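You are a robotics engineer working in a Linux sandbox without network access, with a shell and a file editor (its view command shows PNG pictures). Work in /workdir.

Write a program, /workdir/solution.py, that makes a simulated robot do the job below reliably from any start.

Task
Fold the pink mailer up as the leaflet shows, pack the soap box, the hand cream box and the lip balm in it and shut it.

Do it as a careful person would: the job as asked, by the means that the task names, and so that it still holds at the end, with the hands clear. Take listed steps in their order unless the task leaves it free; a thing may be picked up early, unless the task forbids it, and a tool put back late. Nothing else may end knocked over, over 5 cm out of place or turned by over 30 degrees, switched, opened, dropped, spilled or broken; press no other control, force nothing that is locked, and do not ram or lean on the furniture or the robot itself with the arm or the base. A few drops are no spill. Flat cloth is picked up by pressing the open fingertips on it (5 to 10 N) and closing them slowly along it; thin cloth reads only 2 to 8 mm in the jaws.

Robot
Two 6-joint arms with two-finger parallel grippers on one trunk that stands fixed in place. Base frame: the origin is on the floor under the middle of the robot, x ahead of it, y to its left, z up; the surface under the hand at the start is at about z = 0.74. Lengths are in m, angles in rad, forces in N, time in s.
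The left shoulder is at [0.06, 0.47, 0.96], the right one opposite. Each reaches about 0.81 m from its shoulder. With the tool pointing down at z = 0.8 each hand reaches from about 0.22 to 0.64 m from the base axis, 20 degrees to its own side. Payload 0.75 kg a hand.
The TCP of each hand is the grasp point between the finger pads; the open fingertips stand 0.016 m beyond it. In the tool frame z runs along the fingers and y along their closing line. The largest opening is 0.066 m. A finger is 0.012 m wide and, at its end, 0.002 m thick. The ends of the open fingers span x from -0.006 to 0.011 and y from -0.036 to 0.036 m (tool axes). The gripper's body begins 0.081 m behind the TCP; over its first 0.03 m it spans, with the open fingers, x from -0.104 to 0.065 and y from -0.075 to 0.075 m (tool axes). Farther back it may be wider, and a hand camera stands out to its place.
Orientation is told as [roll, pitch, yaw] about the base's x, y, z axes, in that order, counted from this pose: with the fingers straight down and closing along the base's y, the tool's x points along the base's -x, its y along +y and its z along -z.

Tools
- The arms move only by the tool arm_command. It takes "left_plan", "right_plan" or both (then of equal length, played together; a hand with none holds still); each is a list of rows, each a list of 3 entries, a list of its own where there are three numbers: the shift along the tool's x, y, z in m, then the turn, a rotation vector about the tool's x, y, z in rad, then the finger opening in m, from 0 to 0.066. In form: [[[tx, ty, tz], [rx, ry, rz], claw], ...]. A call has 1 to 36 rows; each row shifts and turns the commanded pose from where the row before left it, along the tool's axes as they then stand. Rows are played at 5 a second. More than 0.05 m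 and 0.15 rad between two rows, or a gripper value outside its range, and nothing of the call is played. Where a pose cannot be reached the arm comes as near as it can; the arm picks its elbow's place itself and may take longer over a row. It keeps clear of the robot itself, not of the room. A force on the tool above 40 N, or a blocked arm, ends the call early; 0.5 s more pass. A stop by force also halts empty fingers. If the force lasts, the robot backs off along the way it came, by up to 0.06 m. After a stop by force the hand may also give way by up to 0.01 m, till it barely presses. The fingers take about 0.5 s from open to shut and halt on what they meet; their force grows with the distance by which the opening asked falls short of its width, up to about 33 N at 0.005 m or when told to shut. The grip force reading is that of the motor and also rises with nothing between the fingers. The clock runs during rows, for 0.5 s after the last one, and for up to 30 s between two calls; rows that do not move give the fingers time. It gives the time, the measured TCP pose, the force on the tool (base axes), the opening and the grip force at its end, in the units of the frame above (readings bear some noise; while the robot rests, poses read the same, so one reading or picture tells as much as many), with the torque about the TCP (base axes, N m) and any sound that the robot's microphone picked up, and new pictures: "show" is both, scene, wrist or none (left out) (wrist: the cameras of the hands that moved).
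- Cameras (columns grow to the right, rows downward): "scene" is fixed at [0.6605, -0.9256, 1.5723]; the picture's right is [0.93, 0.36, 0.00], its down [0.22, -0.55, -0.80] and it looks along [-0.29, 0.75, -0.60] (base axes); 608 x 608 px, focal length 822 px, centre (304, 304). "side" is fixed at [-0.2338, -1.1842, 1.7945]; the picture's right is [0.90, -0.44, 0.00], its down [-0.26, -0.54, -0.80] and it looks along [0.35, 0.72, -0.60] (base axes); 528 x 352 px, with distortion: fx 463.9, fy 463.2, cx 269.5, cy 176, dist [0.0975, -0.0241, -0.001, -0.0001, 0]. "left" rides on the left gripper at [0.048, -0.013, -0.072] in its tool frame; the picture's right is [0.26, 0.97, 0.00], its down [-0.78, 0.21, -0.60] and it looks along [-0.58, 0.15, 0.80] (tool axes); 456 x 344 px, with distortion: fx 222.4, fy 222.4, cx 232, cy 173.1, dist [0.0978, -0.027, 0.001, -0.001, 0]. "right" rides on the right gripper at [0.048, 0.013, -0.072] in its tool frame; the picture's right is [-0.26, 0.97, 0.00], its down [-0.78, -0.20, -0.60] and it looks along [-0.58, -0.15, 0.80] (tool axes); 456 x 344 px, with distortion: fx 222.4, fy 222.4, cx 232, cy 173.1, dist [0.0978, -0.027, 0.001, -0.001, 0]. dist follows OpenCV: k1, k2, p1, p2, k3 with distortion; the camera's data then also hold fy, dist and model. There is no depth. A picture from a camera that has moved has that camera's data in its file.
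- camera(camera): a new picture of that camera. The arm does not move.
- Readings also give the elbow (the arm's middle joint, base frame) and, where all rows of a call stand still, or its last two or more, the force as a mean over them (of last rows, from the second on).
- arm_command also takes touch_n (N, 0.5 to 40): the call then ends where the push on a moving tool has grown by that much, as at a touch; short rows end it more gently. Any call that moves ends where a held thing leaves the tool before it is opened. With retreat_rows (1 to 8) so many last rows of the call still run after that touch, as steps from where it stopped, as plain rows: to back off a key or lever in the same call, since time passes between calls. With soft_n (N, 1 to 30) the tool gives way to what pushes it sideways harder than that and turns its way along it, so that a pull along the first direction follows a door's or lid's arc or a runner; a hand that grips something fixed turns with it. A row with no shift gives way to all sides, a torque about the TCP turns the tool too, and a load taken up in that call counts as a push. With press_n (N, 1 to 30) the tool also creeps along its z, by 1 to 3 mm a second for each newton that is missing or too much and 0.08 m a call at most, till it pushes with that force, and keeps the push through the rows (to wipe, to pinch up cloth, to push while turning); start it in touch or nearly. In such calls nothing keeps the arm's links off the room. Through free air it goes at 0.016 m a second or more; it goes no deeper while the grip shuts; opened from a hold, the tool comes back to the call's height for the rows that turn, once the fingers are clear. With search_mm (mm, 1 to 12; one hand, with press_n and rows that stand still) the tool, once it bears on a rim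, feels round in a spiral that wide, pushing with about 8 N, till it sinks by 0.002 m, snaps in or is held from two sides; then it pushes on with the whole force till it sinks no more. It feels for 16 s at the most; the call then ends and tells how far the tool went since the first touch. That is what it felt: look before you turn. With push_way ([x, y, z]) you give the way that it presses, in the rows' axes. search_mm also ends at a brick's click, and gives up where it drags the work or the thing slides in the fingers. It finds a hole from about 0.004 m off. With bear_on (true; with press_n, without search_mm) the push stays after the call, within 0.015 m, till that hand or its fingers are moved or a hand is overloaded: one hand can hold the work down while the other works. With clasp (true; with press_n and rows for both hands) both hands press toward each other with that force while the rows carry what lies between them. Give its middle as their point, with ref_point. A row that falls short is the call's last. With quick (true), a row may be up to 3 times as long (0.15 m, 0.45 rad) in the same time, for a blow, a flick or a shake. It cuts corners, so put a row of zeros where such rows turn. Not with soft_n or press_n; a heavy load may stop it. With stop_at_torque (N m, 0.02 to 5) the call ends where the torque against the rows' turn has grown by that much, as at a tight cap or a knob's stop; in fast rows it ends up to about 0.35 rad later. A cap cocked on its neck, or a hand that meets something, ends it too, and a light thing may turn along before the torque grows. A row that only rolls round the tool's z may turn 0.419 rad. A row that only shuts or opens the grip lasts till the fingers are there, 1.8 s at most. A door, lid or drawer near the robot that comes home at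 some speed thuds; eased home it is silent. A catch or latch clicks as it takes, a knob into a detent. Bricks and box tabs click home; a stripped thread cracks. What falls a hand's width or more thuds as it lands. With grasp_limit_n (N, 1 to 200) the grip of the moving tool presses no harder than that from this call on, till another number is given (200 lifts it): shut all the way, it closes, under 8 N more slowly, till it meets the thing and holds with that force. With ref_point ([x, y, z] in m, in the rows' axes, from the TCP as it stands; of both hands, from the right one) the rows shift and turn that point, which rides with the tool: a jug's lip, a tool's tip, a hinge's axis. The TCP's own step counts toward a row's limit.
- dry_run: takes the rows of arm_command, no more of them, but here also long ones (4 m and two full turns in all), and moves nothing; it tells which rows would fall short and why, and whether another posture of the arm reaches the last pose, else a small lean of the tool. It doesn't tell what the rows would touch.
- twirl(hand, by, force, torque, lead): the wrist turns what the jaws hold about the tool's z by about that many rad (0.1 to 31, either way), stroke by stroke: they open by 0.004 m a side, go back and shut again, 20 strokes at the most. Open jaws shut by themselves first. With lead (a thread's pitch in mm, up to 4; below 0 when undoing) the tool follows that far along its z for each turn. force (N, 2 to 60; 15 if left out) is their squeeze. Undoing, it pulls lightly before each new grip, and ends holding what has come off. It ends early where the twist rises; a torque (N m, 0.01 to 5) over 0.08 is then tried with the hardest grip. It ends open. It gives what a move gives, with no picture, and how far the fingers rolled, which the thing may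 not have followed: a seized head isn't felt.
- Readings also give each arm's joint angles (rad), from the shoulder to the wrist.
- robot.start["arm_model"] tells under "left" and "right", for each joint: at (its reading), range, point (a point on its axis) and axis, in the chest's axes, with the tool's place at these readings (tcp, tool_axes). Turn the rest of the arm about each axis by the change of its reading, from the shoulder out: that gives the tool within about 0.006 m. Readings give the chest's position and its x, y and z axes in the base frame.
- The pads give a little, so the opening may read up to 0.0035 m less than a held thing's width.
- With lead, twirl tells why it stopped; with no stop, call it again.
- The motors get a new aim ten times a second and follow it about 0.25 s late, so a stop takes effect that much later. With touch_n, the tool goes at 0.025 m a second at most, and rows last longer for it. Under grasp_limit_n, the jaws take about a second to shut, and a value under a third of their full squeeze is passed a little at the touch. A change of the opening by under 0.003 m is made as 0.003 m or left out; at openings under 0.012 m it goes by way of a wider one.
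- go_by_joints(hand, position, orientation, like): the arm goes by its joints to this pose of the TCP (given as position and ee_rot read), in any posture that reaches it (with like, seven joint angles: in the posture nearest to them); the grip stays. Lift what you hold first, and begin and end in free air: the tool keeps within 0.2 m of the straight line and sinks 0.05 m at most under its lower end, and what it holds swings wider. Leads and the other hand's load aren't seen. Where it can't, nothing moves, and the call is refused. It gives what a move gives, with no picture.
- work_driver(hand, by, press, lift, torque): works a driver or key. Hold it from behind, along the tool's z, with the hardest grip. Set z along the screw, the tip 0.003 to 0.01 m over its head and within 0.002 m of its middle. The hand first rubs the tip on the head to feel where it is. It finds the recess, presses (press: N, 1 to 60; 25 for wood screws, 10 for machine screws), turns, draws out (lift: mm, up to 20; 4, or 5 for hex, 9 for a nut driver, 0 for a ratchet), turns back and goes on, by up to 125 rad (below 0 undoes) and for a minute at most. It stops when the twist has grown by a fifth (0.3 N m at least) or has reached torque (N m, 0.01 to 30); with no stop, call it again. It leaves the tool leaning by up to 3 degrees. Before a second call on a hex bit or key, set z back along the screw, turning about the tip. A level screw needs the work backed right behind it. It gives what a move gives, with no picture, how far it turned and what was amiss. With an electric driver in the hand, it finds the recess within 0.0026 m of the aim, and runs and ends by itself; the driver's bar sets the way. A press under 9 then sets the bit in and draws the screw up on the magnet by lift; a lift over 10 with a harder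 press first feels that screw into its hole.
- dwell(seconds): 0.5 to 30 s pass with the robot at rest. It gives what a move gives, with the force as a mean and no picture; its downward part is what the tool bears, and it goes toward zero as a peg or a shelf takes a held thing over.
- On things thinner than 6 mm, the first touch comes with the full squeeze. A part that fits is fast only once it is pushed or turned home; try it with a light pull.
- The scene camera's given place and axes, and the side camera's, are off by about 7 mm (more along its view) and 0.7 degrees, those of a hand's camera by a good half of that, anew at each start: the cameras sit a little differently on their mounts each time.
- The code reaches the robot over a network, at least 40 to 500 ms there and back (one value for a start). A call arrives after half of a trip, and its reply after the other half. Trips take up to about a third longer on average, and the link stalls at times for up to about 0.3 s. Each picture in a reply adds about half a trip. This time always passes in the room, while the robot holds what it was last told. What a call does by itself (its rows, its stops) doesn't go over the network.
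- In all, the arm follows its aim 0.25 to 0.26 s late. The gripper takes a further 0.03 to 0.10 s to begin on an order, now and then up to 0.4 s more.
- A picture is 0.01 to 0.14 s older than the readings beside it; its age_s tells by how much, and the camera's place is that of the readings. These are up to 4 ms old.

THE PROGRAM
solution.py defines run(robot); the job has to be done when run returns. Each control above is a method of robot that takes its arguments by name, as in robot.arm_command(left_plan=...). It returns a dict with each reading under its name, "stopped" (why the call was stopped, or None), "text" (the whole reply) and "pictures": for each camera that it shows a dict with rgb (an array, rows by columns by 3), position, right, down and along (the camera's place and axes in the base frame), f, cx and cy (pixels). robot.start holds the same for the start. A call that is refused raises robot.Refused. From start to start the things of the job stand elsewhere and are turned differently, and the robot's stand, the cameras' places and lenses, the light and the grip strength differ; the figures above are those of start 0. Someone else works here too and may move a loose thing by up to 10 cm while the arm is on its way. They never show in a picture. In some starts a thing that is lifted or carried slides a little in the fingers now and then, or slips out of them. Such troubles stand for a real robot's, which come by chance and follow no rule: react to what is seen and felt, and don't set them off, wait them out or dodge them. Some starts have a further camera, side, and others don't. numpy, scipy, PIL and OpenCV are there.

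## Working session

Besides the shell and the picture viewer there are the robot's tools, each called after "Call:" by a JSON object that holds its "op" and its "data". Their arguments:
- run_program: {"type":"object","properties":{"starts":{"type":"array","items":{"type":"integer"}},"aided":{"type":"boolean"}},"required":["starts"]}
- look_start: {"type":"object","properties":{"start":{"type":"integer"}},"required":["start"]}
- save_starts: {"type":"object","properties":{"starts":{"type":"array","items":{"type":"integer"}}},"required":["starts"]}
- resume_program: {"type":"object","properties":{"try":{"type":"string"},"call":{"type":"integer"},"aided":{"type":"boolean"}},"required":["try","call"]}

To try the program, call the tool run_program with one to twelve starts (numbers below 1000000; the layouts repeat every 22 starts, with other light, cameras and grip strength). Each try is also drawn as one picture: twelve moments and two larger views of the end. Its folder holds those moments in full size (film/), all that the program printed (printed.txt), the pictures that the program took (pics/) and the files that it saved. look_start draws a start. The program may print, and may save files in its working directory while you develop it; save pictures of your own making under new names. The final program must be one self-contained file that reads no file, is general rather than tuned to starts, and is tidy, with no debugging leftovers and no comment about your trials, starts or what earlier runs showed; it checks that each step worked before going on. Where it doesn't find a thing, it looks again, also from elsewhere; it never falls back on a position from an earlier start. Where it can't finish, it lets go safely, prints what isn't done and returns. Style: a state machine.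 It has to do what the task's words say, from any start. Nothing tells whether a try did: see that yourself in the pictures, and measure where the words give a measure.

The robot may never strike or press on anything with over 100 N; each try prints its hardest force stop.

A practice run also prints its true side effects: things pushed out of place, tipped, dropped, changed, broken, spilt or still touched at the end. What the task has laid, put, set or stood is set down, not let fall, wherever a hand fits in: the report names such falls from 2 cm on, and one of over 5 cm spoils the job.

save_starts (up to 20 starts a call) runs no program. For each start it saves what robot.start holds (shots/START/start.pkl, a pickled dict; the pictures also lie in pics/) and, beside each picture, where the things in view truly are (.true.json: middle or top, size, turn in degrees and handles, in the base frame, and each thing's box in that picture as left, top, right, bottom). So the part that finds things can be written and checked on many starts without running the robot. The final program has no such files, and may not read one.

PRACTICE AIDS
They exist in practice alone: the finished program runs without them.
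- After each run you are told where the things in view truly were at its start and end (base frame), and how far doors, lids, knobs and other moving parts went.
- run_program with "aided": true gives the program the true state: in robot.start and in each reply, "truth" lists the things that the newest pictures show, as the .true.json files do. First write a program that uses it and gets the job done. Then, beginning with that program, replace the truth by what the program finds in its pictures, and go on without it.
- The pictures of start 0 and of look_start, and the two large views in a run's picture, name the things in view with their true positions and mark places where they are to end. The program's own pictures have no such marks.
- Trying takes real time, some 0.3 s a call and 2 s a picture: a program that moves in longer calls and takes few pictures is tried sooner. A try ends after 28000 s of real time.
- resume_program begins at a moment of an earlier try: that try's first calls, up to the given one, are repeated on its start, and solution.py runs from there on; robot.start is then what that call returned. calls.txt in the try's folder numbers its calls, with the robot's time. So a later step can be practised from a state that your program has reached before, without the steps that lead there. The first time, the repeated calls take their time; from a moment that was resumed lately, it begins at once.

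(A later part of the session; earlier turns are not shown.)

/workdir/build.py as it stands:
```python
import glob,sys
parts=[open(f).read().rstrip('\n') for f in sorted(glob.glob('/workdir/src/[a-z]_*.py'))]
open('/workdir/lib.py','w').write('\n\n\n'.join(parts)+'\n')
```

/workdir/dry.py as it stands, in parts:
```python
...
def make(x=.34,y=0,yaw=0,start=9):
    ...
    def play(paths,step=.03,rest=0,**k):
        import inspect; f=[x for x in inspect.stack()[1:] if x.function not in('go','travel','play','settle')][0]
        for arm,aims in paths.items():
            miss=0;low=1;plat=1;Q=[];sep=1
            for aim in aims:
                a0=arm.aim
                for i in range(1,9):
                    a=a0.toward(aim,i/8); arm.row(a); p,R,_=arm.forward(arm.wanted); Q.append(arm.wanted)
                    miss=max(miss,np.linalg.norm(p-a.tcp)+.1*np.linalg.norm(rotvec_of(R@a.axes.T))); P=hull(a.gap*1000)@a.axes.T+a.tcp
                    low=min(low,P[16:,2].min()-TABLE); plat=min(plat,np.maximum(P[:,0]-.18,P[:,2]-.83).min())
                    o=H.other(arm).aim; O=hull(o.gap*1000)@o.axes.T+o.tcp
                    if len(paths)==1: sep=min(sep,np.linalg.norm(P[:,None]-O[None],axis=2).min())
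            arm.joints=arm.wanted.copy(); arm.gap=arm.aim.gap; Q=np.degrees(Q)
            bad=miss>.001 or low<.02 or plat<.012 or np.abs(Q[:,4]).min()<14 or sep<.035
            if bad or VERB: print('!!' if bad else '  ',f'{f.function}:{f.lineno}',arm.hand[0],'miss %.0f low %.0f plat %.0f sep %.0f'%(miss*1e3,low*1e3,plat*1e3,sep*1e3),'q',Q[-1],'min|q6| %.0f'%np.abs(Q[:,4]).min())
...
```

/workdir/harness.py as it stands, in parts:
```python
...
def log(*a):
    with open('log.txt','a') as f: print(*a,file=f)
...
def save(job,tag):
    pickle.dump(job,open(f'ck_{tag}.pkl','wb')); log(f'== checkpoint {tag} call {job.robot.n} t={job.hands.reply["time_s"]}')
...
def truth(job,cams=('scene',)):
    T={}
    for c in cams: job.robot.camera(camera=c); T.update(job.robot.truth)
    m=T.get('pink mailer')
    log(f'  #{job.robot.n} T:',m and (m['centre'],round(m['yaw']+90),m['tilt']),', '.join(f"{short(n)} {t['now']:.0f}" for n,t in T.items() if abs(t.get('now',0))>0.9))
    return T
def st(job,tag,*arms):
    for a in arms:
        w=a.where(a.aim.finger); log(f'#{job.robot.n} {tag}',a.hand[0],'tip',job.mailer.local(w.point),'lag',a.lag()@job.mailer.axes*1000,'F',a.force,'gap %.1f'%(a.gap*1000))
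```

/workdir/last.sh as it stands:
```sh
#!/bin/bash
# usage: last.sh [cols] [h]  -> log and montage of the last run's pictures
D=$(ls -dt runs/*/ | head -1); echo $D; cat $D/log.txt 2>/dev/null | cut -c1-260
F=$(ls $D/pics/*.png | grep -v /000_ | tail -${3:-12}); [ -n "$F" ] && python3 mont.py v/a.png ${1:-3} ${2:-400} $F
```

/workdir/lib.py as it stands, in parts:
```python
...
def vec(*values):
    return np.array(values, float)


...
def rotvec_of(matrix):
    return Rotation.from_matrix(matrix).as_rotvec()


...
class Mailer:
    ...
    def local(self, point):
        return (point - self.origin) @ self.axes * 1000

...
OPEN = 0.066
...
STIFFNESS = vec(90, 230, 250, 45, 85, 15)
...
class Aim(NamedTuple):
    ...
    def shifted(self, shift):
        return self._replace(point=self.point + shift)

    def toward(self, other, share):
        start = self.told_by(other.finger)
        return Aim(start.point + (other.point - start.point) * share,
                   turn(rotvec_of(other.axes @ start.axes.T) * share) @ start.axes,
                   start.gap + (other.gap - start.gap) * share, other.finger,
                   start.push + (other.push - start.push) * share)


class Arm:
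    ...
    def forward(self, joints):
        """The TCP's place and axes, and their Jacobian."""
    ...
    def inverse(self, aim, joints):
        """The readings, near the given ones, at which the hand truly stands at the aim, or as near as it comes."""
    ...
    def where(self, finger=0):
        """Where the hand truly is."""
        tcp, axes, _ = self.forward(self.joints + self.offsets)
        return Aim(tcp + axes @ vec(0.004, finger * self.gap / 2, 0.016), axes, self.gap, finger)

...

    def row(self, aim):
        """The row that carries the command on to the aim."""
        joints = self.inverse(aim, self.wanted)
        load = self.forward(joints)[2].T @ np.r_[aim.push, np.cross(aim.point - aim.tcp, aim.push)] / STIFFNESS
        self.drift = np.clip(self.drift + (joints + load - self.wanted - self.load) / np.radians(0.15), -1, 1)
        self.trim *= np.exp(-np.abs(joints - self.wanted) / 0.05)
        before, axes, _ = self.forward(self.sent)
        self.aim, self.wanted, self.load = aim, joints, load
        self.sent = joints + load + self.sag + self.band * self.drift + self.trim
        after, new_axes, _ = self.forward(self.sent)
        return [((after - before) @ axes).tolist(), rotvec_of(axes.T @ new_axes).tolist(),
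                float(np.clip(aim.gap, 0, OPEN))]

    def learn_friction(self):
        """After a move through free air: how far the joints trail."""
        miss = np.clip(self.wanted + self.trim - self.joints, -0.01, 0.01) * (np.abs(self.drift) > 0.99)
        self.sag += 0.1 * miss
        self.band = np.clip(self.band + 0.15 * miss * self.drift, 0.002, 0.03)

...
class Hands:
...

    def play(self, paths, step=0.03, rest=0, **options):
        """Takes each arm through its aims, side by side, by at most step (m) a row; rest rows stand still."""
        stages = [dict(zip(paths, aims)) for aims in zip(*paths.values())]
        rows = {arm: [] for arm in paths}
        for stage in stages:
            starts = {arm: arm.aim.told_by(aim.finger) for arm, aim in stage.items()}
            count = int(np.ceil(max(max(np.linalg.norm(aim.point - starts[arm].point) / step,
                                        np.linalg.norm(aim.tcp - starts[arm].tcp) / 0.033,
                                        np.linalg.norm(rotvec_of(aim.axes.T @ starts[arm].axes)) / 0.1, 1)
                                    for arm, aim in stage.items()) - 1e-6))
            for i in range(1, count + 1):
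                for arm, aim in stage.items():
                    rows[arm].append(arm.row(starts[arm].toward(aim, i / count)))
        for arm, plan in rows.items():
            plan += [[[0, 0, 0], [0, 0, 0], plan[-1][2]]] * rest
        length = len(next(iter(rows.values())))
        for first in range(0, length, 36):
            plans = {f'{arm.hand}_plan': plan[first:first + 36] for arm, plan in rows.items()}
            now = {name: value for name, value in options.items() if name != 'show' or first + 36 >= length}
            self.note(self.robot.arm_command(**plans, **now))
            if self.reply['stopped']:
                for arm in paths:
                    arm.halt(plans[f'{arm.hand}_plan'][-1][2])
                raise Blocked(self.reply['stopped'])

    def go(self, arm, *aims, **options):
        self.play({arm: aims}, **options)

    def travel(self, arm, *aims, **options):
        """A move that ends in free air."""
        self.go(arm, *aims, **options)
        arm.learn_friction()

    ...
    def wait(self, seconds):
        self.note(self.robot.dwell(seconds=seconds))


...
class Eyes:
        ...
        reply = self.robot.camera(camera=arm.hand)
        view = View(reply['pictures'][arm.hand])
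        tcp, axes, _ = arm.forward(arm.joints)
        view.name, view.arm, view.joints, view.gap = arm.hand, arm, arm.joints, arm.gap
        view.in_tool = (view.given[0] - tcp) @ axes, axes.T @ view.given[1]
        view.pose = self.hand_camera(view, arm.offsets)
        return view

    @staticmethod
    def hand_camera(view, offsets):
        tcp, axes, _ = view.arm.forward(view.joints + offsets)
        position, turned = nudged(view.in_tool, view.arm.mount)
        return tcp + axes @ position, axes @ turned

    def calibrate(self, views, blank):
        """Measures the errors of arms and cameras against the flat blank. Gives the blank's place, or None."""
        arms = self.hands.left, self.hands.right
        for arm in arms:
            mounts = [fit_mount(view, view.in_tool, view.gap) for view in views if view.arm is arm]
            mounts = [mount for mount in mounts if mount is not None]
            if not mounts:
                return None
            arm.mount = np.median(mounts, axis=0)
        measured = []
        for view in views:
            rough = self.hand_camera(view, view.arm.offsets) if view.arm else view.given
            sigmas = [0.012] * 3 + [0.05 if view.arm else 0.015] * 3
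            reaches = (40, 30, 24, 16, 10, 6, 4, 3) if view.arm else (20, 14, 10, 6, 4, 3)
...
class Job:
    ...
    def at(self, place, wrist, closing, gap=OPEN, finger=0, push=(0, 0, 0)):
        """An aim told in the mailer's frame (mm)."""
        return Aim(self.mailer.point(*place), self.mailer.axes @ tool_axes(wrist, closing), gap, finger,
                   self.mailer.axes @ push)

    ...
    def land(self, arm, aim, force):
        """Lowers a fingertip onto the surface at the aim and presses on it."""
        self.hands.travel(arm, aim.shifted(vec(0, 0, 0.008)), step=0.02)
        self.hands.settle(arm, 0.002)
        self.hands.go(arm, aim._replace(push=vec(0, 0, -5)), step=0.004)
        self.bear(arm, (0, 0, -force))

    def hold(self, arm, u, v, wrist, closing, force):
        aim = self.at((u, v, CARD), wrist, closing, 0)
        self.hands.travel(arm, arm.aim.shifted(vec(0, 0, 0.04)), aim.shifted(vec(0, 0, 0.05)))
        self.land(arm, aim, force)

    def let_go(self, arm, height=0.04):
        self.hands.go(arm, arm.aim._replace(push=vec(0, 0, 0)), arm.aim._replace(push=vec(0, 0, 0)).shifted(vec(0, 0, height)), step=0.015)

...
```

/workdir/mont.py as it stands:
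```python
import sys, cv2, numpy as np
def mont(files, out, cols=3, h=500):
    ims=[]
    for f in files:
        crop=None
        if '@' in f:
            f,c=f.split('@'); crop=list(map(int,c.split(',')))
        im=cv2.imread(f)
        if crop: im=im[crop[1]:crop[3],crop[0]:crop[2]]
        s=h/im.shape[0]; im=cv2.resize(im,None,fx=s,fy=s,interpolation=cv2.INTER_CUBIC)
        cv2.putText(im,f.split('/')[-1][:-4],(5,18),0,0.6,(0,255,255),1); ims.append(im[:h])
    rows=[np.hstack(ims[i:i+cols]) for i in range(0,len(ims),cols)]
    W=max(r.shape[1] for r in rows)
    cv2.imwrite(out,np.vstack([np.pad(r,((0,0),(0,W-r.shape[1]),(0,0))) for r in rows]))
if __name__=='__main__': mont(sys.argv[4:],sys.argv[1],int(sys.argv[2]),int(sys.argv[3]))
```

Call:
{"op": "resume_program", "data": {"try": "013_start9", "call": 22, "aided": true}}

```text
start 9: the program crashed; ended at 57 s after 18 calls; force stops 0; side effects: giveaway lid is still touched; picture: runs/017_start9/film.png
truly, at the start (base frame, m): pink mailer middle [0.342, 0.004, 0.741], turned -90.0 degrees; soap box middle [0.456, -0.199, 0.748], turned -177.0 degrees; pink mailer inside top [0.346, 0.005, 0.743], turned -90.0 degrees; hand cream box middle [0.344, -0.295, 0.748], turned 63.0 degrees; lip balm middle [0.6, 0.242, 0.748], turned 17.0 degrees; caddy handle middle [0.375, -0.405, 0.812], turned -180.0 degrees; pink mailer left outer wall middle [0.342, 0.134, 0.741], turned to -0.0 degrees (shut 90.0, open 0.0); pink mailer left wall top middle [0.341, 0.169, 0.741], turned to 0.0 degrees (shut 90.0, open 0.0); pink mailer left front ear middle [0.255, 0.124, 0.741], turned to -0.0 degrees (shut 90.0, open 0.0); pink mailer left inner wall middle [0.341, 0.204, 0.741],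 turned to 0.0 degrees (shut 90.0, open 0.0); pink mailer left back ear middle [0.428, 0.125, 0.741], turned to 0.0 degrees (shut 90.0, open 0.0); pink mailer right inner wall middle [0.344, -0.195, 0.741], turned to 0.0 degrees (shut 90.0, open 0.0); pink mailer right wall top middle [0.343, -0.16, 0.741], turned to 0.0 degrees (shut 90.0, open 0.0); pink mailer front wall middle [0.255, 0.004, 0.741], turned to 0.0 degrees (shut 90.0, open 0.0); pink mailer right back ear middle [0.43, -0.115, 0.741], turned to 0.0 degrees (shut 90.0, open 0.0); pink mailer back wall middle [0.431, 0.005, 0.741], turned to -0.0 degrees (shut 90.0, open 0.0)
truly, at the end (base frame, m): pink mailer middle [0.342, 0.004, 0.742], turned -90.0 degrees; soap box middle [0.456, -0.199, 0.748], turned -177.0 degrees; pink mailer inside top [0.346, 0.004, 0.743], turned -90.0 degrees; hand cream box middle [0.344, -0.295, 0.748], turned 63.0 degrees; lip balm middle [0.6, 0.242, 0.748], turned 17.0 degrees; pink mailer right lid wing middle [0.518, -0.105, 0.742], turned to 0.1 degrees (shut 90.0, open 0.0); pink mailer lid middle [0.517, 0.005, 0.741], turned to 0.1 degrees (shut 90.0, open 0.0); pink mailer left lid wing middle [0.517, 0.116, 0.742], turned to 0.0 degrees (shut 90.0, open 0.0); pink mailer back wall middle [0.431, 0.005, 0.742], turned to -0.1 degrees (shut 90.0, open 0.0); pink mailer right back ear middle [0.43, -0.115, 0.742], turned to 0.1 degrees (shut 90.0, open 0.0); pink mailer left back ear middle [0.428, 0.125, 0.742], turned to 0.0 degrees (shut 90.0, open 0.0); pink mailer tuck flap middle [0.6, 0.006, 0.742], turned to 0.0 degrees (shut 90.0, open 0.0); pink mailer right outer wall middle [0.343, -0.126, 0.742], turned to 0.0 degrees (shut 90.0, open 0.0);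 pink mailer right wall top middle [0.343, -0.16, 0.742], turned to 0.0 degrees (shut 90.0, open 0.0); pink mailer right inner wall middle [0.343, -0.195, 0.742], turned to 0.0 degrees (shut 90.0, open 0.0); pink mailer left outer wall middle [0.342, 0.134, 0.742], turned to -0.0 degrees (shut 90.0, open 0.0)
truly, parts that move: pink mailer left outer wall turns from 90 (shut) to 0 (open) degrees: -0 at the start, -0 to -0 on the way, -0 at the end; pink mailer left wall top turns from 90 (shut) to 0 (open) degrees: 0 at the start, 0 to 0 on the way, -0 at the end; pink mailer left front ear turns from 90 (shut) to 0 (open) degrees: -0 at the start, -0 to -0 on the way, -0 at the end; pink mailer left inner wall turns from 90 (shut) to 0 (open) degrees: 0 at the start, 0 to 0 on the way, 0 at the end; pink mailer left back ear turns from 90 (shut) to 0 (open) degrees: 0 at the start, 0 to 0 on the way, 0 at the end; pink mailer right inner wall turns from 90 (shut) to 0 (open) degrees: 0 at the start, 0 to 0 on the way, 0 at the end; pink mailer right wall top turns from 90 (shut) to 0 (open) degrees: 0 at the start, 0 to 0 on the way, 0 at the end; pink mailer front wall turns from 90 (shut) to 0 (open) degrees: 0 at the start, 0 to 0 on the way, 0 at the end
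Traceback (most recent call last):
  File "solution.py", line 7, in run
    j.raise_back(); j.fold_back()
    ~~~~~~~~~~~~^^
  File "/workdir/lib.py", line 740, in raise_back
    self.let_go(R)
    ~~~~~~~~~~~^^^
  File "/workdir/lib.py", line 709, in let_go
    self.hands.go(arm, arm.aim._replace(push=vec(0, 0, 0)), arm.aim._replace(push=vec(0, 0, 0)).shifted(vec(0, 0, height)), step=0.015)
    ~~~~~~~~~~~~~^^^^^^^^^^^^^^^^^^^^^^^^^^^^^^^^^^^^^^^^^^^^^^^^^^^^^^^^^^^^^^^^^^^^^^^^^^^^^^^^^^^^^^^^^^^^^^^^^^^^^^^^^^^^^^^^^^^^^^
  File "/workdir/lib.py", line 526, in go
    self.play({arm: aims}, **options)
    ~~~~~~~~~^^^^^^^^^^^^^^^^^^^^^^^^
  File "/workdir/lib.py", line 519, in play
    self.note(self.robot.arm_command(**plans, **now))
              ~~~~~~~~~~~~~~~~~~~~~~^^^^^^^^^^^^^^^^
  File "/workdir/harness.py", line 13, in g
    r=f(**kw); s.n+=1; s.last=r
Refused: row 1 steps farther than a row can; nothing moved
```

```bash
cd /workdir && ./last.sh 3 450
```

```text
runs/017_start9/
#26 hold r tip [151.1 -50.3   4.2] lag [0.2 0.1 0.4] F [ 2.4  3.2 16.2] gap 0.0
#34 landed l tip [183.1 149.3   1.4] lag [0.3 0.4 0. ] F [-0.2  0.6  6. ] gap 65.9
#35 at edge l tip [183.7 137.7   2.6] lag [-0.3  0.6 -1.2] F [-4.5  8.   3.4] gap 65.9
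#36 lifted l tip [174.3 101.8  40.7] lag [ 9.   5.5 10.3] F [-3.7  2.   1.2] gap 65.9
  #37 T: ([0.342, 0.004, 0.742], 0, 0) 
  #39 T: ([0.342, 0.004, 0.742], 0, 0) 
```

View /workdir/runs/017_start9/film.png

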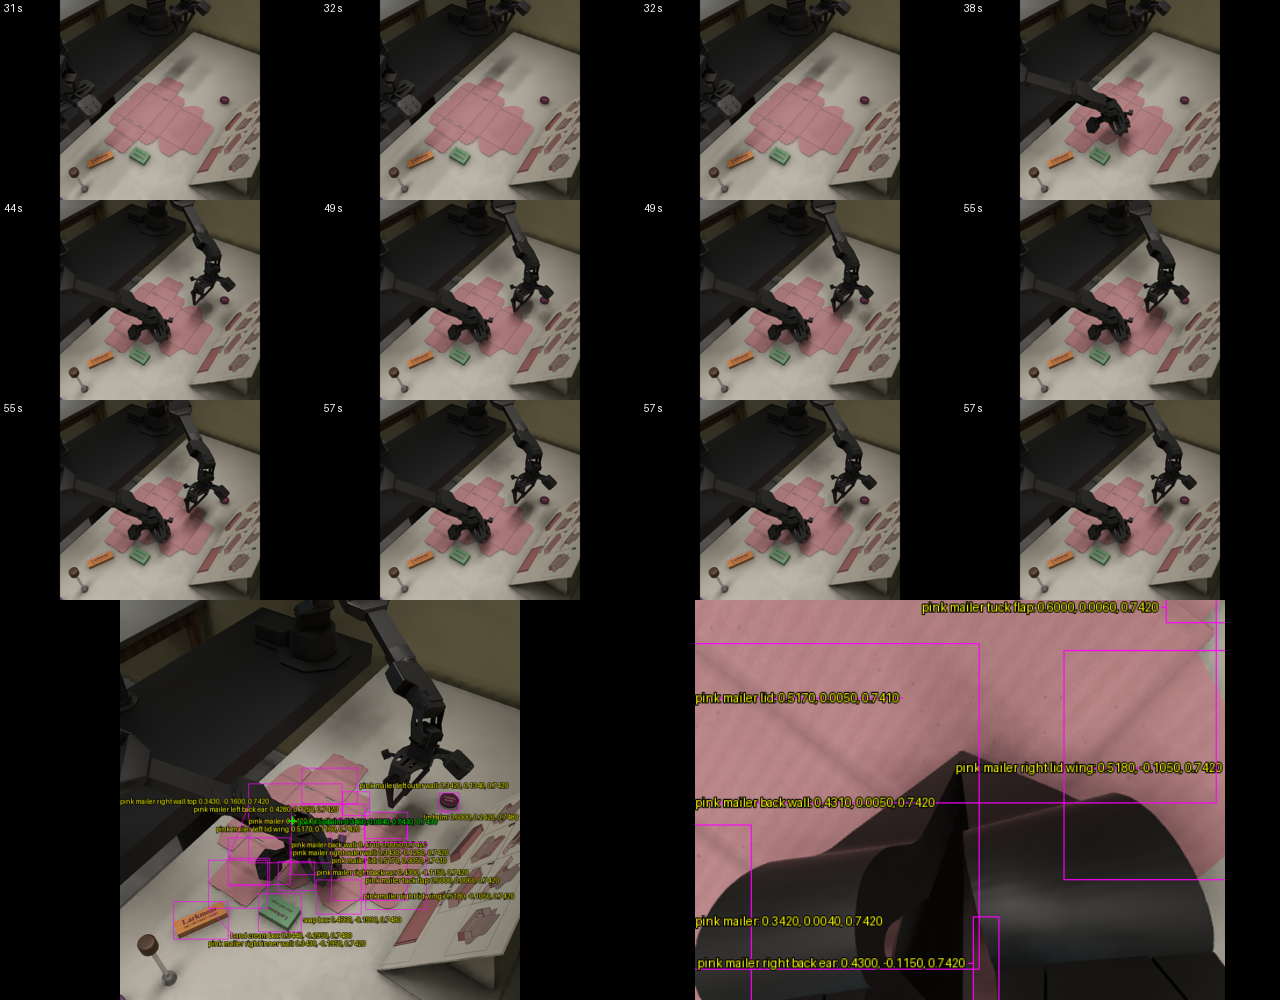

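```bash
cd /workdir && tail -22 runs/017_start9/calls.txt | cut -c1-300; ls runs/017_start9 runs/017_start9/pics runs/017_start9/film
```

```text
18 25.4 s camera
19 26.9 s arm_command
20 27.0 s camera
21 31.0 s arm_command
22 31.9 s camera
23 37.7 s arm_command
24 38.9 s arm_command
25 39.9 s arm_command
26 40.8 s arm_command
27 43.6 s arm_command
28 44.9 s arm_command
29 45.7 s arm_command
30 46.8 s arm_command
31 47.6 s arm_command
32 48.4 s arm_command
33 49.5 s arm_command
34 50.3 s arm_command
35 51.8 s arm_command
36 55.0 s arm_command
37 55.1 s camera
38 56.6 s arm_command
39 56.8 s camera
runs/017_start9:
calls.txt
film
film.png
log.txt
pics
printed.txt
solution.py

runs/017_start9/film:
00_31s.png
01_32s.png
02_32s.png
03_38s.png
04_44s.png
05_49s.png
06_49s.png
07_55s.png
08_55s.png
09_57s.png
10_57s.png
11_57s.png

runs/017_start9/pics:
029_scene.json
029_scene.png
048_scene.json
048_scene.png
050_scene.json
050_scene.png
```

```bash
cd /workdir && python3 - <<'EOF'
import re
p='src/d_arm.py'; s=open(p).read()
old=s[s.index("    def row(self, aim):"):s.index("    def learn_friction")]
new='''    def command(self, aim):
        """Carries the command on to the aim; gives the joint angles and the opening to ask for."""
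        joints = self.inverse(aim, self.wanted)
        load = self.forward(joints)[2].T @ np.r_[aim.push, np.cross(aim.point - aim.tcp, aim.push)] / STIFFNESS
        self.drift = np.clip(self.drift + (joints + load - self.wanted - self.load) / np.radians(0.15), -1, 1)
        self.trim *= np.exp(-np.abs(joints - self.wanted) / 0.05)
        self.aim, self.wanted, self.load = aim, joints, load
        return joints + load + self.sag + self.band * self.drift + self.trim, float(np.clip(aim.gap, 0, OPEN))

    def row(self, joints):
        """The shift and the turn from the last command to these joint angles."""
        before, axes, _ = self.forward(self.sent)
        after, new_axes, _ = self.forward(joints)
        return (after - before) @ axes, rotvec_of(axes.T @ new_axes)

'''
s=s.replace(old,new)
old=s[s.index("            for i in range(1, count + 1):"):s.index("        for arm, plan in rows.items():")]
new='''            for i in range(1, count + 1):
                self.add_rows(rows, {arm: arm.command(starts[arm].toward(aim, i / count)) for arm, aim in stage.items()})
'''
s=s.replace(old,new)
s=s.replace('''    def play(self, paths''','''    @staticmethod
    def add_rows(rows, commands):
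        """Adds the row, or as many as its length needs, that takes each arm to its command."""
        steps = [arm.row(joints) for arm, (joints, _) in commands.items()]
        count = 1 + int(max(max(np.linalg.norm(shift) / 0.045, np.linalg.norm(turned) / 0.135) for shift, turned in steps))
        for arm, (joints, gap) in commands.items():
            for between in np.linspace(arm.sent, joints, count + 1)[1:]:
                shift, turned = arm.row(between)
                rows[arm].append([shift.tolist(), turned.tolist(), gap])
                arm.sent = between

    def play(self, paths''')
s=s.replace("np.linalg.norm(aim.tcp - starts[arm].tcp) / 0.033,","np.linalg.norm(aim.tcp - starts[arm].tcp) / 0.033,\n                                        np.linalg.norm(aim.push - starts[arm].push) / 6,")
open(p,'w').write(s)
p='dry.py'; s=open(p).read(); s=s.replace("arm.row(a)","arm.command(a)"); open(p,'w').write(s)
EOF
python3 build.py; cat > solution.py <<'EOF'
import sys; sys.path.insert(0,'/workdir')
from lib import *
from harness import *
def run(robot):
    j=load(robot,'013','survey'); H=j.hands; L,R=j.left,j.right
    for a in (j.left,j.right): a.load=np.zeros(6)
    j.hold(R, 150, -50, (-0.35, -0.45, 1), (1, -0.8, 0), 16)
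    save(j,'held')
    inward=vec(0,-1,0); up=vec(0,0,1); wrist=up-.45*inward; cl=(0,1,0)
    A=lambda v,w,p=(0,0,0): j.at((184,v,w),wrist,cl,OPEN,1,p)
    H.travel(L,A(147,50)); j.land(L,A(147,.5),2.5); st(j,'landed',L)
    h=j.mailer.local(L.aim.point)[2]
    for v,f in ((144,0),(141,0),(139,2),(139,4),(139,6)):
        H.go(L,A(v,h,(0,-f,-3)),step=.003); st(j,f'v{v} f{f}',L)
    truth(j,('left',))
    v=j.mailer.local(L.where(1).point)[1]
    for w in (0,1.5,3,5,8,12):
        H.go(L,A(v-w*w/106,h+w,(0,-6,0)),step=.003); st(j,f'w{w}',L); truth(j,('left',))
EOF
```

```text
(no output)
```

Call:
{"op": "resume_program", "data": {"try": "013_start9", "call": 22, "aided": true}}

```text
start 9: the program ran to its end; ended at 61 s after 29 calls; force stops 0; side effects: giveaway lid is still touched; giveaway left dust is still touched; picture: runs/018_start9/film.png
truly, at the start (base frame, m): pink mailer middle [0.342, 0.004, 0.741], turned -90.0 degrees; soap box middle [0.456, -0.199, 0.748], turned -177.0 degrees; pink mailer inside top [0.346, 0.005, 0.743], turned -90.0 degrees; hand cream box middle [0.344, -0.295, 0.748], turned 63.0 degrees; lip balm middle [0.6, 0.242, 0.748], turned 17.0 degrees; caddy handle middle [0.375, -0.405, 0.812], turned -180.0 degrees; pink mailer left outer wall middle [0.342, 0.134, 0.741], turned to -0.0 degrees (shut 90.0, open 0.0); pink mailer left wall top middle [0.341, 0.169, 0.741], turned to 0.0 degrees (shut 90.0, open 0.0); pink mailer left front ear middle [0.255, 0.124, 0.741], turned to -0.0 degrees (shut 90.0, open 0.0); pink mailer left inner wall middle [0.341, 0.204, 0.741], turned to 0.0 degrees (shut 90.0, open 0.0); pink mailer left back ear middle [0.428, 0.125, 0.741], turned to 0.0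 degrees (shut 90.0, open 0.0); pink mailer right inner wall middle [0.344, -0.195, 0.741], turned to 0.0 degrees (shut 90.0, open 0.0); pink mailer right wall top middle [0.343, -0.16, 0.741], turned to 0.0 degrees (shut 90.0, open 0.0); pink mailer front wall middle [0.255, 0.004, 0.741], turned to 0.0 degrees (shut 90.0, open 0.0); pink mailer right back ear middle [0.43, -0.115, 0.741], turned to 0.0 degrees (shut 90.0, open 0.0); pink mailer back wall middle [0.431, 0.005, 0.741], turned to -0.0 degrees (shut 90.0, open 0.0)
truly, at the end (base frame, m): pink mailer middle [0.343, 0.005, 0.742], turned -90.0 degrees; soap box middle [0.456, -0.199, 0.748], turned -177.0 degrees; pink mailer inside top [0.347, 0.005, 0.743], turned -90.0 degrees; hand cream box middle [0.344, -0.295, 0.748], turned 63.0 degrees; lip balm middle [0.6, 0.242, 0.748], turned 17.0 degrees; pink mailer left lid wing middle [0.517, 0.115, 0.745], turned to 8.6 degrees (shut 90.0, open 0.0); pink mailer right lid wing middle [0.518, -0.105, 0.742], turned to 0.1 degrees (shut 90.0, open 0.0); pink mailer lid middle [0.517, 0.005, 0.741], turned to 0.0 degrees (shut 90.0, open 0.0); pink mailer back wall middle [0.431, 0.005, 0.741], turned to -0.0 degrees (shut 90.0, open 0.0); pink mailer right back ear middle [0.429, -0.115, 0.742], turned to 0.0 degrees (shut 90.0, open 0.0); pink mailer left back ear middle [0.429, 0.125, 0.742], turned to 0.0 degrees (shut 90.0, open 0.0); pink mailer tuck flap middle [0.6, 0.005, 0.742], turned to 0.0 degrees (shut 90.0, open 0.0); pink mailer right outer wall middle [0.343, -0.125, 0.742], turned to 0.0 degrees (shut 90.0, open 0.0); pink mailer right wall top middle [0.343, -0.16, 0.742], turned to -0.0 degrees (shut 90.0, open 0.0); pink mailer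 left outer wall middle [0.342, 0.135, 0.742], turned to -0.0 degrees (shut 90.0, open 0.0); pink mailer left wall top middle [0.342, 0.17, 0.742], turned to -0.0 degrees (shut 90.0, open 0.0)
truly, parts that move: pink mailer left outer wall turns from 90 (shut) to 0 (open) degrees: -0 at the start, -0 to -0 on the way, -0 at the end; pink mailer left wall top turns from 90 (shut) to 0 (open) degrees: 0 at the start, 0 to 0 on the way, -0 at the end; pink mailer left front ear turns from 90 (shut) to 0 (open) degrees: -0 at the start, -0 to -0 on the way, -0 at the end; pink mailer left inner wall turns from 90 (shut) to 0 (open) degrees: 0 at the start, 0 to 0 on the way, 0 at the end; pink mailer left back ear turns from 90 (shut) to 0 (open) degrees: 0 at the start, 0 to 0 on the way, 0 at the end; pink mailer right inner wall turns from 90 (shut) to 0 (open) degrees: 0 at the start, 0 to 0 on the way, 0 at the end; pink mailer right wall top turns from 90 (shut) to 0 (open) degrees: 0 at the start, 0 to 0 on the way, -0 at the end; pink mailer front wall turns from 90 (shut) to 0 (open) degrees: 0 at the start, 0 to 0 on the way, 0 at the end
```

```bash
cd /workdir && ./last.sh 3 344 6
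```

```text
runs/018_start9/
== checkpoint held call 26 t=41.0
#33 landed l tip [183.9 149.1   2.4] lag [0.5 0.3 0. ] F [ 1.6 -1.6  1.9] gap 65.6
#34 v144 f0 l tip [186.4 147.2   3.1] lag [-2.7 -3.3 -0.7] F [-4.   4.7  4.8] gap 65.9
#35 v141 f0 l tip [186.  146.6   1.7] lag [-2.5 -5.5  0.8] F [-5.6  4.9  5.9] gap 65.9
#36 v139 f2 l tip [185.3 140.5   1.9] lag [-1.7 -1.6  0.5] F [-2.2  2.7  1.2] gap 65.9
#37 v139 f4 l tip [184.9 138.4   2.1] lag [-1.3  0.4  0.2] F [-1.9  5.2  0.7] gap 65.9
#38 v139 f6 l tip [184.1 137.5   2.1] lag [-0.6  1.4  0.2] F [-0.2  5.9  0.4] gap 65.9
  #39 T: ([0.342, 0.004, 0.742], 0, 0) 
#40 w0 l tip [185.1 136.7   4. ] lag [-1.6  0.6 -1.7] F [-2.4  8.  -1.5] gap 65.9
  #41 T: ([0.343, 0.005, 0.742], 0, 0) L.lid wing 2
#42 w1.5 l tip [185.1 136.7   4. ] lag [-1.6  0.6 -0.2] F [-1.8  7.9 -0.3] gap 65.9
  #43 T: ([0.343, 0.005, 0.742], 0, 0) L.lid wing 2
#44 w3 l tip [185.1 136.7   4. ] lag [-1.6  0.5  1.3] F [ 1.6  5.9 -2.2] gap 65.9
  #45 T: ([0.343, 0.005, 0.742], 0, 0) L.lid wing 2
#46 w5 l tip [185.1 136.7   4. ] lag [-1.6  0.4  3.3] F [ 2.1  6.5 -1.9] gap 65.9
  #47 T: ([0.343, 0.005, 0.742], 0, 0) L.lid wing 2
#48 w8 l tip [184.9 136.9   6.2] lag [-1.3 -0.2  4.2] F [ 2.1  6.3 -2.8] gap 65.9
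  #49 T: ([0.343, 0.005, 0.742], 0, 0) L.lid wing 5
#50 w12 l tip [184.8 136.4   9.5] lag [-1.4 -0.5  4.8] F [ 1.7  5.  -1.6] gap 65.9
  #51 T: ([0.343, 0.005, 0.742], 0, 0) L.lid wing 9
```

View /workdir/v/a.png

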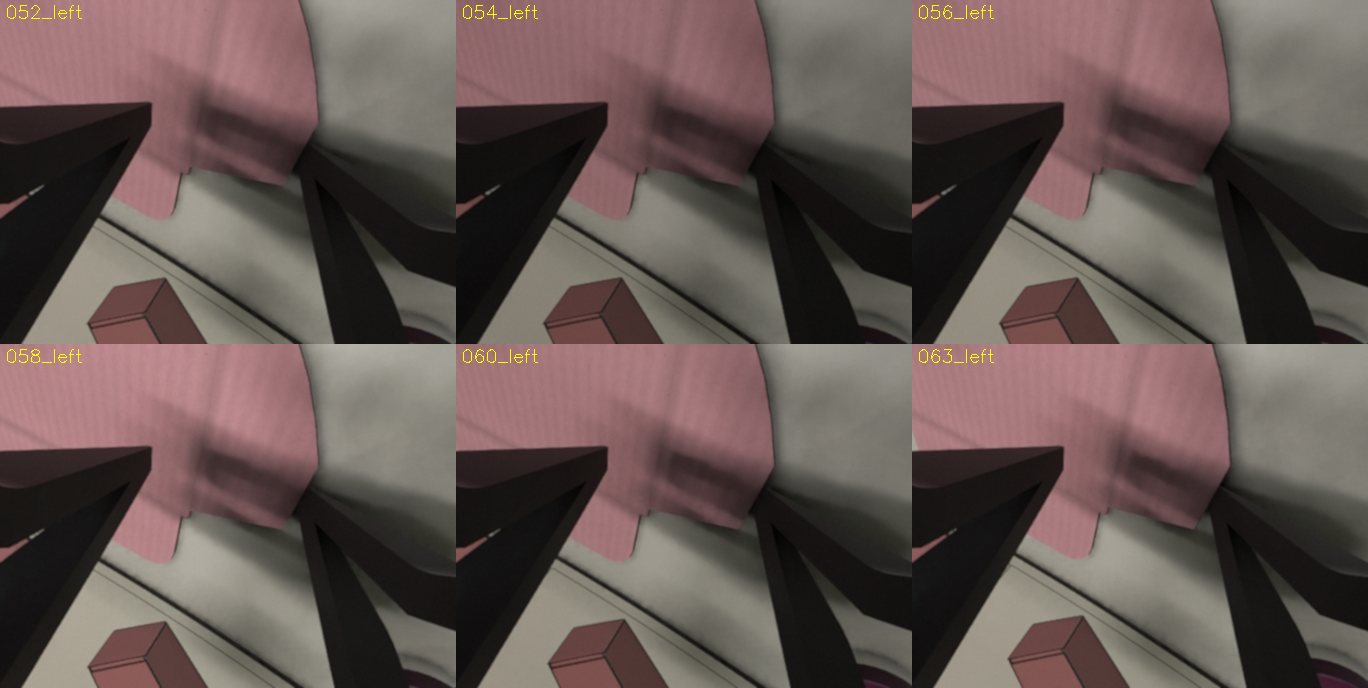

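```bash
cd /workdir && cat > solution.py <<'EOF'
import sys; sys.path.insert(0,'/workdir')
from lib import *
from harness import *
def run(robot):
    j=load(robot,'018','held'); H=j.hands; L,R=j.left,j.right
    inward=vec(0,-1,0); up=vec(0,0,1); cl=(0,1,0)
    def ang(): j.robot.camera(camera='left'); return j.robot.truth['pink mailer left lid wing']['now']
    for tilt,f,step in ((.33,6,.01),(.33,6,.003),(.45,6,.01),(.45,8,.004),(.2,8,.004),(.6,8,.004),(.45,4,.004),(.45,8,.002)):
        wrist=up-tilt*inward
        A=lambda v,w,p=(0,0,0): j.at((184,v,w),wrist,cl,OPEN,1,p)
        H.travel(L,A(147,30)); j.land(L,A(147,.5),2.5)
        h=j.mailer.local(L.aim.point)[2]
        H.go(L,A(141,h,(0,0,-3)),A(139,h,(0,-f,-3)),step=.003,rest=1); p=j.mailer.local(L.where(1).point); a0=ang()
        H.go(L,*[A(p[1]-53*(1-np.cos(a)),h+53*np.sin(a),(0,-f*np.cos(a),-f*np.sin(a))) for a in np.radians([0,4,8,12,16])],step=step)
        q=j.mailer.local(L.where(1).point); a1=ang()
        H.go(L,A(150,20)); a2=ang()
        H.travel(L,A(150,40),A(132,40)); j.land(L,A(132,3),5); H.wait(2); j.let_go(L,.03); a3=ang()
        log(tilt,f,step,'h %.1f'%h,'edge',p,a0,'top',q,a1,'free',a2,'pressed',a3)
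EOF
```

```text
(no output)
```

Call:
{"op": "resume_program", "data": {"try": "018_start9", "call": 26, "aided": true}}

```text
start 9: the program ran to its end; ended at 201 s after 160 calls; force stops 0; side effects: giveaway lid is still touched; picture: runs/019_start9/film.png
truly, at the start (base frame, m): pink mailer middle [0.342, 0.004, 0.741], turned -90.0 degrees; soap box middle [0.456, -0.199, 0.748], turned -177.0 degrees; pink mailer inside top [0.346, 0.005, 0.743], turned -90.0 degrees; hand cream box middle [0.344, -0.295, 0.748], turned 63.0 degrees; lip balm middle [0.6, 0.242, 0.748], turned 17.0 degrees; caddy handle middle [0.375, -0.405, 0.812], turned -180.0 degrees; pink mailer left outer wall middle [0.342, 0.134, 0.741], turned to -0.0 degrees (shut 90.0, open 0.0); pink mailer left wall top middle [0.341, 0.169, 0.741], turned to 0.0 degrees (shut 90.0, open 0.0); pink mailer left front ear middle [0.255, 0.124, 0.741], turned to -0.0 degrees (shut 90.0, open 0.0); pink mailer left inner wall middle [0.341, 0.204, 0.741], turned to 0.0 degrees (shut 90.0, open 0.0); pink mailer left back ear middle [0.428, 0.125, 0.741], turned to 0.0 degrees (shut 90.0, open 0.0); pink mailer right inner wall middle [0.344, -0.195, 0.741], turned to 0.0 degrees (shut 90.0, open 0.0); pink mailer right wall top middle [0.343, -0.16, 0.741], turned to 0.0 degrees (shut 90.0, open 0.0); pink mailer front wall middle [0.255, 0.004, 0.741], turned to 0.0 degrees (shut 90.0, open 0.0); pink mailer right back ear middle [0.43, -0.115, 0.741], turned to 0.0 degrees (shut 90.0, open 0.0); pink mailer back wall middle [0.431, 0.005, 0.741], turned to -0.0 degrees (shut 90.0, open 0.0)
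truly, at the end (base frame, m): pink mailer middle [0.345, 0.007, 0.742], turned -91.0 degrees; soap box middle [0.456, -0.199, 0.748], turned -177.0 degrees; pink mailer inside top [0.349, 0.007, 0.743], turned -91.0 degrees; hand cream box middle [0.344, -0.295, 0.748], turned 63.0 degrees; lip balm middle [0.6, 0.242, 0.748], turned 17.0 degrees; pink mailer left lid wing middle [0.522, 0.113, 0.742], turned to 0.0 degrees (shut 90.0, open 0.0); pink mailer right lid wing middle [0.517, -0.108, 0.742], turned to 0.1 degrees (shut 90.0, open 0.0); pink mailer lid middle [0.519, 0.002, 0.741], turned to 0.0 degrees (shut 90.0, open 0.0); pink mailer back wall middle [0.433, 0.005, 0.741], turned to -0.0 degrees (shut 90.0, open 0.0); pink mailer right back ear middle [0.428, -0.115, 0.742], turned to 0.1 degrees (shut 90.0, open 0.0); pink mailer left back ear middle [0.434, 0.125, 0.742], turned to 0.0 degrees (shut 90.0, open 0.0); pink mailer tuck flap middle [0.602, 0.0, 0.742], turned to 0.0 degrees (shut 90.0, open 0.0); pink mailer right outer wall middle [0.341, -0.123, 0.742], turned to 0.0 degrees (shut 90.0, open 0.0); pink mailer right wall top middle [0.34, -0.158, 0.742], turned to -0.0 degrees (shut 90.0, open 0.0); pink mailer left outer wall middle [0.348, 0.137, 0.742], turned to -0.0 degrees (shut 90.0, open 0.0); pink mailer left wall top middle [0.349, 0.172, 0.742], turned to -0.0 degrees (shut 90.0, open 0.0)
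truly, parts that move: pink mailer left outer wall turns from 90 (shut) to 0 (open) degrees: -0 at the start, -0 to -0 on the way, -0 at the end; pink mailer left wall top turns from 90 (shut) to 0 (open) degrees: 0 at the start, 0 to 0 on the way, -0 at the end; pink mailer left front ear turns from 90 (shut) to 0 (open) degrees: -0 at the start, -0 to -0 on the way, -0 at the end; pink mailer left inner wall turns from 90 (shut) to 0 (open) degrees: 0 at the start, 0 to 0 on the way, 0 at the end; pink mailer left back ear turns from 90 (shut) to 0 (open) degrees: 0 at the start, 0 to 0 on the way, 0 at the end; pink mailer right inner wall turns from 90 (shut) to 0 (open) degrees: 0 at the start, 0 to 0 on the way, -0 at the end; pink mailer right wall top turns from 90 (shut) to 0 (open) degrees: 0 at the start, 0 to 0 on the way, -0 at the end; pink mailer front wall turns from 90 (shut) to 0 (open) degrees: 0 at the start, 0 to 0 on the way, 0 at the end
```

```bash
cd /workdir && ./last.sh 3 344 6
```

```text
runs/019_start9/
0.33 6 0.01 h 2.3 edge [183.2 137.8   1.4] -0.0 top [183.2 137.5   7. ] 6.5 free 0.1 pressed 0.0
0.33 6 0.003 h 1.6 edge [184.6 137.3   1.1] -0.0 top [186.2 136.3  11.4] 9.8 free 0.0 pressed 0.0
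0.45 6 0.01 h 2.1 edge [182.7 136.5   2. ] -0.0 top [183.1 135.9   9.3] 7.7 free 0.0 pressed 0.0
0.45 8 0.004 h 2.2 edge [183.3 136.4   2.3] -0.0 top [184.6 135.1  11. ] 10.1 free 0.0 pressed 0.0
0.2 8 0.004 h 1.5 edge [182.5 135.1   1.2] -0.0 top [183.8 134.4   8.1] 7.5 free 0.0 pressed 0.0
0.6 8 0.004 h 1.8 edge [183.4 135.8   3. ] 0.0 top [183.3 133.8  10. ] 7.8 free 0.1 pressed 0.0
0.45 4 0.004 h 1.7 edge [183.6 135.4   2.7] 0.0 top [182.8 134.    9.7] 8.1 free 0.2 pressed 0.0
0.45 8 0.002 h 2.1 edge [182.9 135.2   1.6] -0.0 top [183.5 134.4   9.9] 8.3 free 0.0 pressed 0.0
```

```bash
cd /workdir && cat > solution.py <<'EOF'
import sys; sys.path.insert(0,'/workdir')
from lib import *
from harness import *
def run(robot):
    j=load(robot,'018','held'); H=j.hands; L,R=j.left,j.right
    inward=vec(0,-1,0); up=vec(0,0,1); cl=(0,1,0)
    def ang(): j.robot.camera(camera='left'); return j.robot.truth['pink mailer left lid wing']['now']
    for tilt,f,step,top in ((.45,7,.004,40),(.45,7,.004,70)):
        wrist=up-tilt*inward
        A=lambda v,w,p=(0,0,0): j.at((184,v,w),wrist,cl,OPEN,1,p)
        H.travel(L,A(147,30)); j.land(L,A(147,.5),2.5)
        h=j.mailer.local(L.aim.point)[2]
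        H.go(L,A(141,h,(0,0,-3)),A(139,h,(0,-f,-3)),step=.003,rest=1); p=j.mailer.local(L.where(1).point); a0=ang()
        log(tilt,f,step,'h %.1f'%h,'edge',p,a0)
        for d in range(10,top+1,10):
            H.go(L,*[A(p[1]-53*(1-np.cos(a)),h+53*np.sin(a),(0,-f*np.cos(a),-f*np.sin(a))) for a in np.radians([d-5,d])],step=step)
            q=j.mailer.local(L.where(1).point); r=q[1:]-(p[1]-53,h)
            log(d,'tip',q,'r %.1f a %.1f'%(np.hypot(*r),np.degrees(np.arctan2(r[1],r[0]))),'true',ang(),'F',L.force)
        H.go(L,L.aim._replace(push=vec(0,0,0)).shifted(vec(0,.012,.012)),A(160,70)); a2=ang()
        H.travel(L,A(132,70)); j.land(L,A(132,3),5); H.wait(2); j.let_go(L,.03); a3=ang()
        log('free',a2,'pressed',a3)
EOF
```

```text
(no output)
```

Call:
{"op": "resume_program", "data": {"try": "018_start9", "call": 26, "aided": true}}

```text
start 9: the program ran to its end; ended at 100 s after 61 calls; force stops 0; side effects: giveaway lid is still touched; picture: runs/020_start9/film.png
truly, at the start (base frame, m): pink mailer middle [0.342, 0.004, 0.741], turned -90.0 degrees; soap box middle [0.456, -0.199, 0.748], turned -177.0 degrees; pink mailer inside top [0.346, 0.005, 0.743], turned -90.0 degrees; hand cream box middle [0.344, -0.295, 0.748], turned 63.0 degrees; lip balm middle [0.6, 0.242, 0.748], turned 17.0 degrees; caddy handle middle [0.375, -0.405, 0.812], turned -180.0 degrees; pink mailer left outer wall middle [0.342, 0.134, 0.741], turned to -0.0 degrees (shut 90.0, open 0.0); pink mailer left wall top middle [0.341, 0.169, 0.741], turned to 0.0 degrees (shut 90.0, open 0.0); pink mailer left front ear middle [0.255, 0.124, 0.741], turned to -0.0 degrees (shut 90.0, open 0.0); pink mailer left inner wall middle [0.341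, 0.204, 0.741], turned to 0.0 degrees (shut 90.0, open 0.0); pink mailer left back ear middle [0.428, 0.125, 0.741], turned to 0.0 degrees (shut 90.0, open 0.0); pink mailer right inner wall middle [0.344, -0.195, 0.741], turned to 0.0 degrees (shut 90.0, open 0.0); pink mailer right wall top middle [0.343, -0.16, 0.741], turned to 0.0 degrees (shut 90.0, open 0.0); pink mailer front wall middle [0.255, 0.004, 0.741], turned to 0.0 degrees (shut 90.0, open 0.0); pink mailer right back ear middle [0.43, -0.115, 0.741], turned to 0.0 degrees (shut 90.0, open 0.0); pink mailer back wall middle [0.431, 0.005, 0.741], turned to -0.0 degrees (shut 90.0, open 0.0)
truly, at the end (base frame, m): pink mailer middle [0.342, 0.004, 0.742], turned -90.0 degrees; soap box middle [0.456, -0.199, 0.748], turned -177.0 degrees; pink mailer inside top [0.346, 0.004, 0.743], turned -90.0 degrees; hand cream box middle [0.344, -0.295, 0.748], turned 63.0 degrees; lip balm middle [0.6, 0.242, 0.748], turned 17.0 degrees; pink mailer left lid wing middle [0.516, 0.115, 0.742], turned to 0.0 degrees (shut 90.0, open 0.0); pink mailer right lid wing middle [0.517, -0.105, 0.742], turned to 0.1 degrees (shut 90.0, open 0.0); pink mailer lid middle [0.517, 0.005, 0.741], turned to 0.0 degrees (shut 90.0, open 0.0); pink mailer back wall middle [0.43, 0.005, 0.741], turned to -0.0 degrees (shut 90.0, open 0.0); pink mailer right back ear middle [0.429, -0.115, 0.742], turned to 0.1 degrees (shut 90.0, open 0.0); pink mailer left back ear middle [0.428, 0.125, 0.742], turned to 0.0 degrees (shut 90.0, open 0.0); pink mailer tuck flap middle [0.599, 0.005, 0.742], turned to 0.0 degrees (shut 90.0, open 0.0); pink mailer right outer wall middle [0.343, -0.126, 0.742], turned to 0.0 degrees (shut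 90.0, open 0.0); pink mailer right wall top middle [0.343, -0.161, 0.742], turned to -0.0 degrees (shut 90.0, open 0.0); pink mailer left outer wall middle [0.342, 0.134, 0.742], turned to -0.0 degrees (shut 90.0, open 0.0); pink mailer right inner wall middle [0.343, -0.195, 0.742], turned to -0.0 degrees (shut 90.0, open 0.0)
truly, parts that move: pink mailer left outer wall turns from 90 (shut) to 0 (open) degrees: -0 at the start, -0 to -0 on the way, -0 at the end; pink mailer left wall top turns from 90 (shut) to 0 (open) degrees: 0 at the start, 0 to 0 on the way, -0 at the end; pink mailer left front ear turns from 90 (shut) to 0 (open) degrees: -0 at the start, -0 to -0 on the way, -0 at the end; pink mailer left inner wall turns from 90 (shut) to 0 (open) degrees: 0 at the start, 0 to 0 on the way, 0 at the end; pink mailer left back ear turns from 90 (shut) to 0 (open) degrees: 0 at the start, 0 to 0 on the way, 0 at the end; pink mailer right inner wall turns from 90 (shut) to 0 (open) degrees: 0 at the start, 0 to 0 on the way, -0 at the end; pink mailer right wall top turns from 90 (shut) to 0 (open) degrees: 0 at the start, 0 to 0 on the way, -0 at the end; pink mailer front wall turns from 90 (shut) to 0 (open) degrees: 0 at the start, 0 to 0 on the way, 0 at the end
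```

```bash
cd /workdir && ./last.sh 3 344 6
```

```text
runs/020_start9/
0.45 7 0.004 h 1.9 edge [183.9 137.    2.2] 0.0
10 tip [183.9 137.1   4.4] r 53.1 a 2.7 true 2.2 F [ 1.   7.4 -1.8]
20 tip [183.4 136.9   9.1] r 53.4 a 7.7 true 8.0 F [ 1.2  5.8 -1.9]
30 tip [167.5 110.1  20. ] r 31.8 a 34.8 true 0.1 F [ 0.5  0.5 -2.3]
40 tip [170.1 110.9  24.1] r 34.9 a 39.5 true 0.1 F [-0.7 -0.2 -1.7]
free 0.1 pressed 0.0
0.45 7 0.004 h 1.9 edge [184.3 137.1   2. ] 0.0
10 tip [184.3 137.    4.9] r 52.9 a 3.3 true 2.9 F [ 1.9  6.5 -2. ]
20 tip [172.1 117.2  15.6] r 35.8 a 22.5 true 0.0 F [ 0.  -0.9 -1. ]
30 tip [169.2 111.3  21.8] r 33.7 a 36.2 true 0.0 F [ 0.8 -0.8 -0.4]
40 tip [170.4 110.9  26.5] r 36.4 a 42.6 true 0.0 F [-0.2  0.2 -1.1]
50 tip [173.2 108.   34.6] r 40.6 a 53.9 true 0.0 F [-2.1  2.1  0.9]
60 tip [174.9 103.   40.1] r 42.6 a 63.7 true 0.0 F [-3.2  2.3  0.6]
70 tip [176.4 100.6  41.1] r 42.6 a 67.1 true 0.0 F [-3.5  2.7  0.1]
free 0.0 pressed 0.0
```

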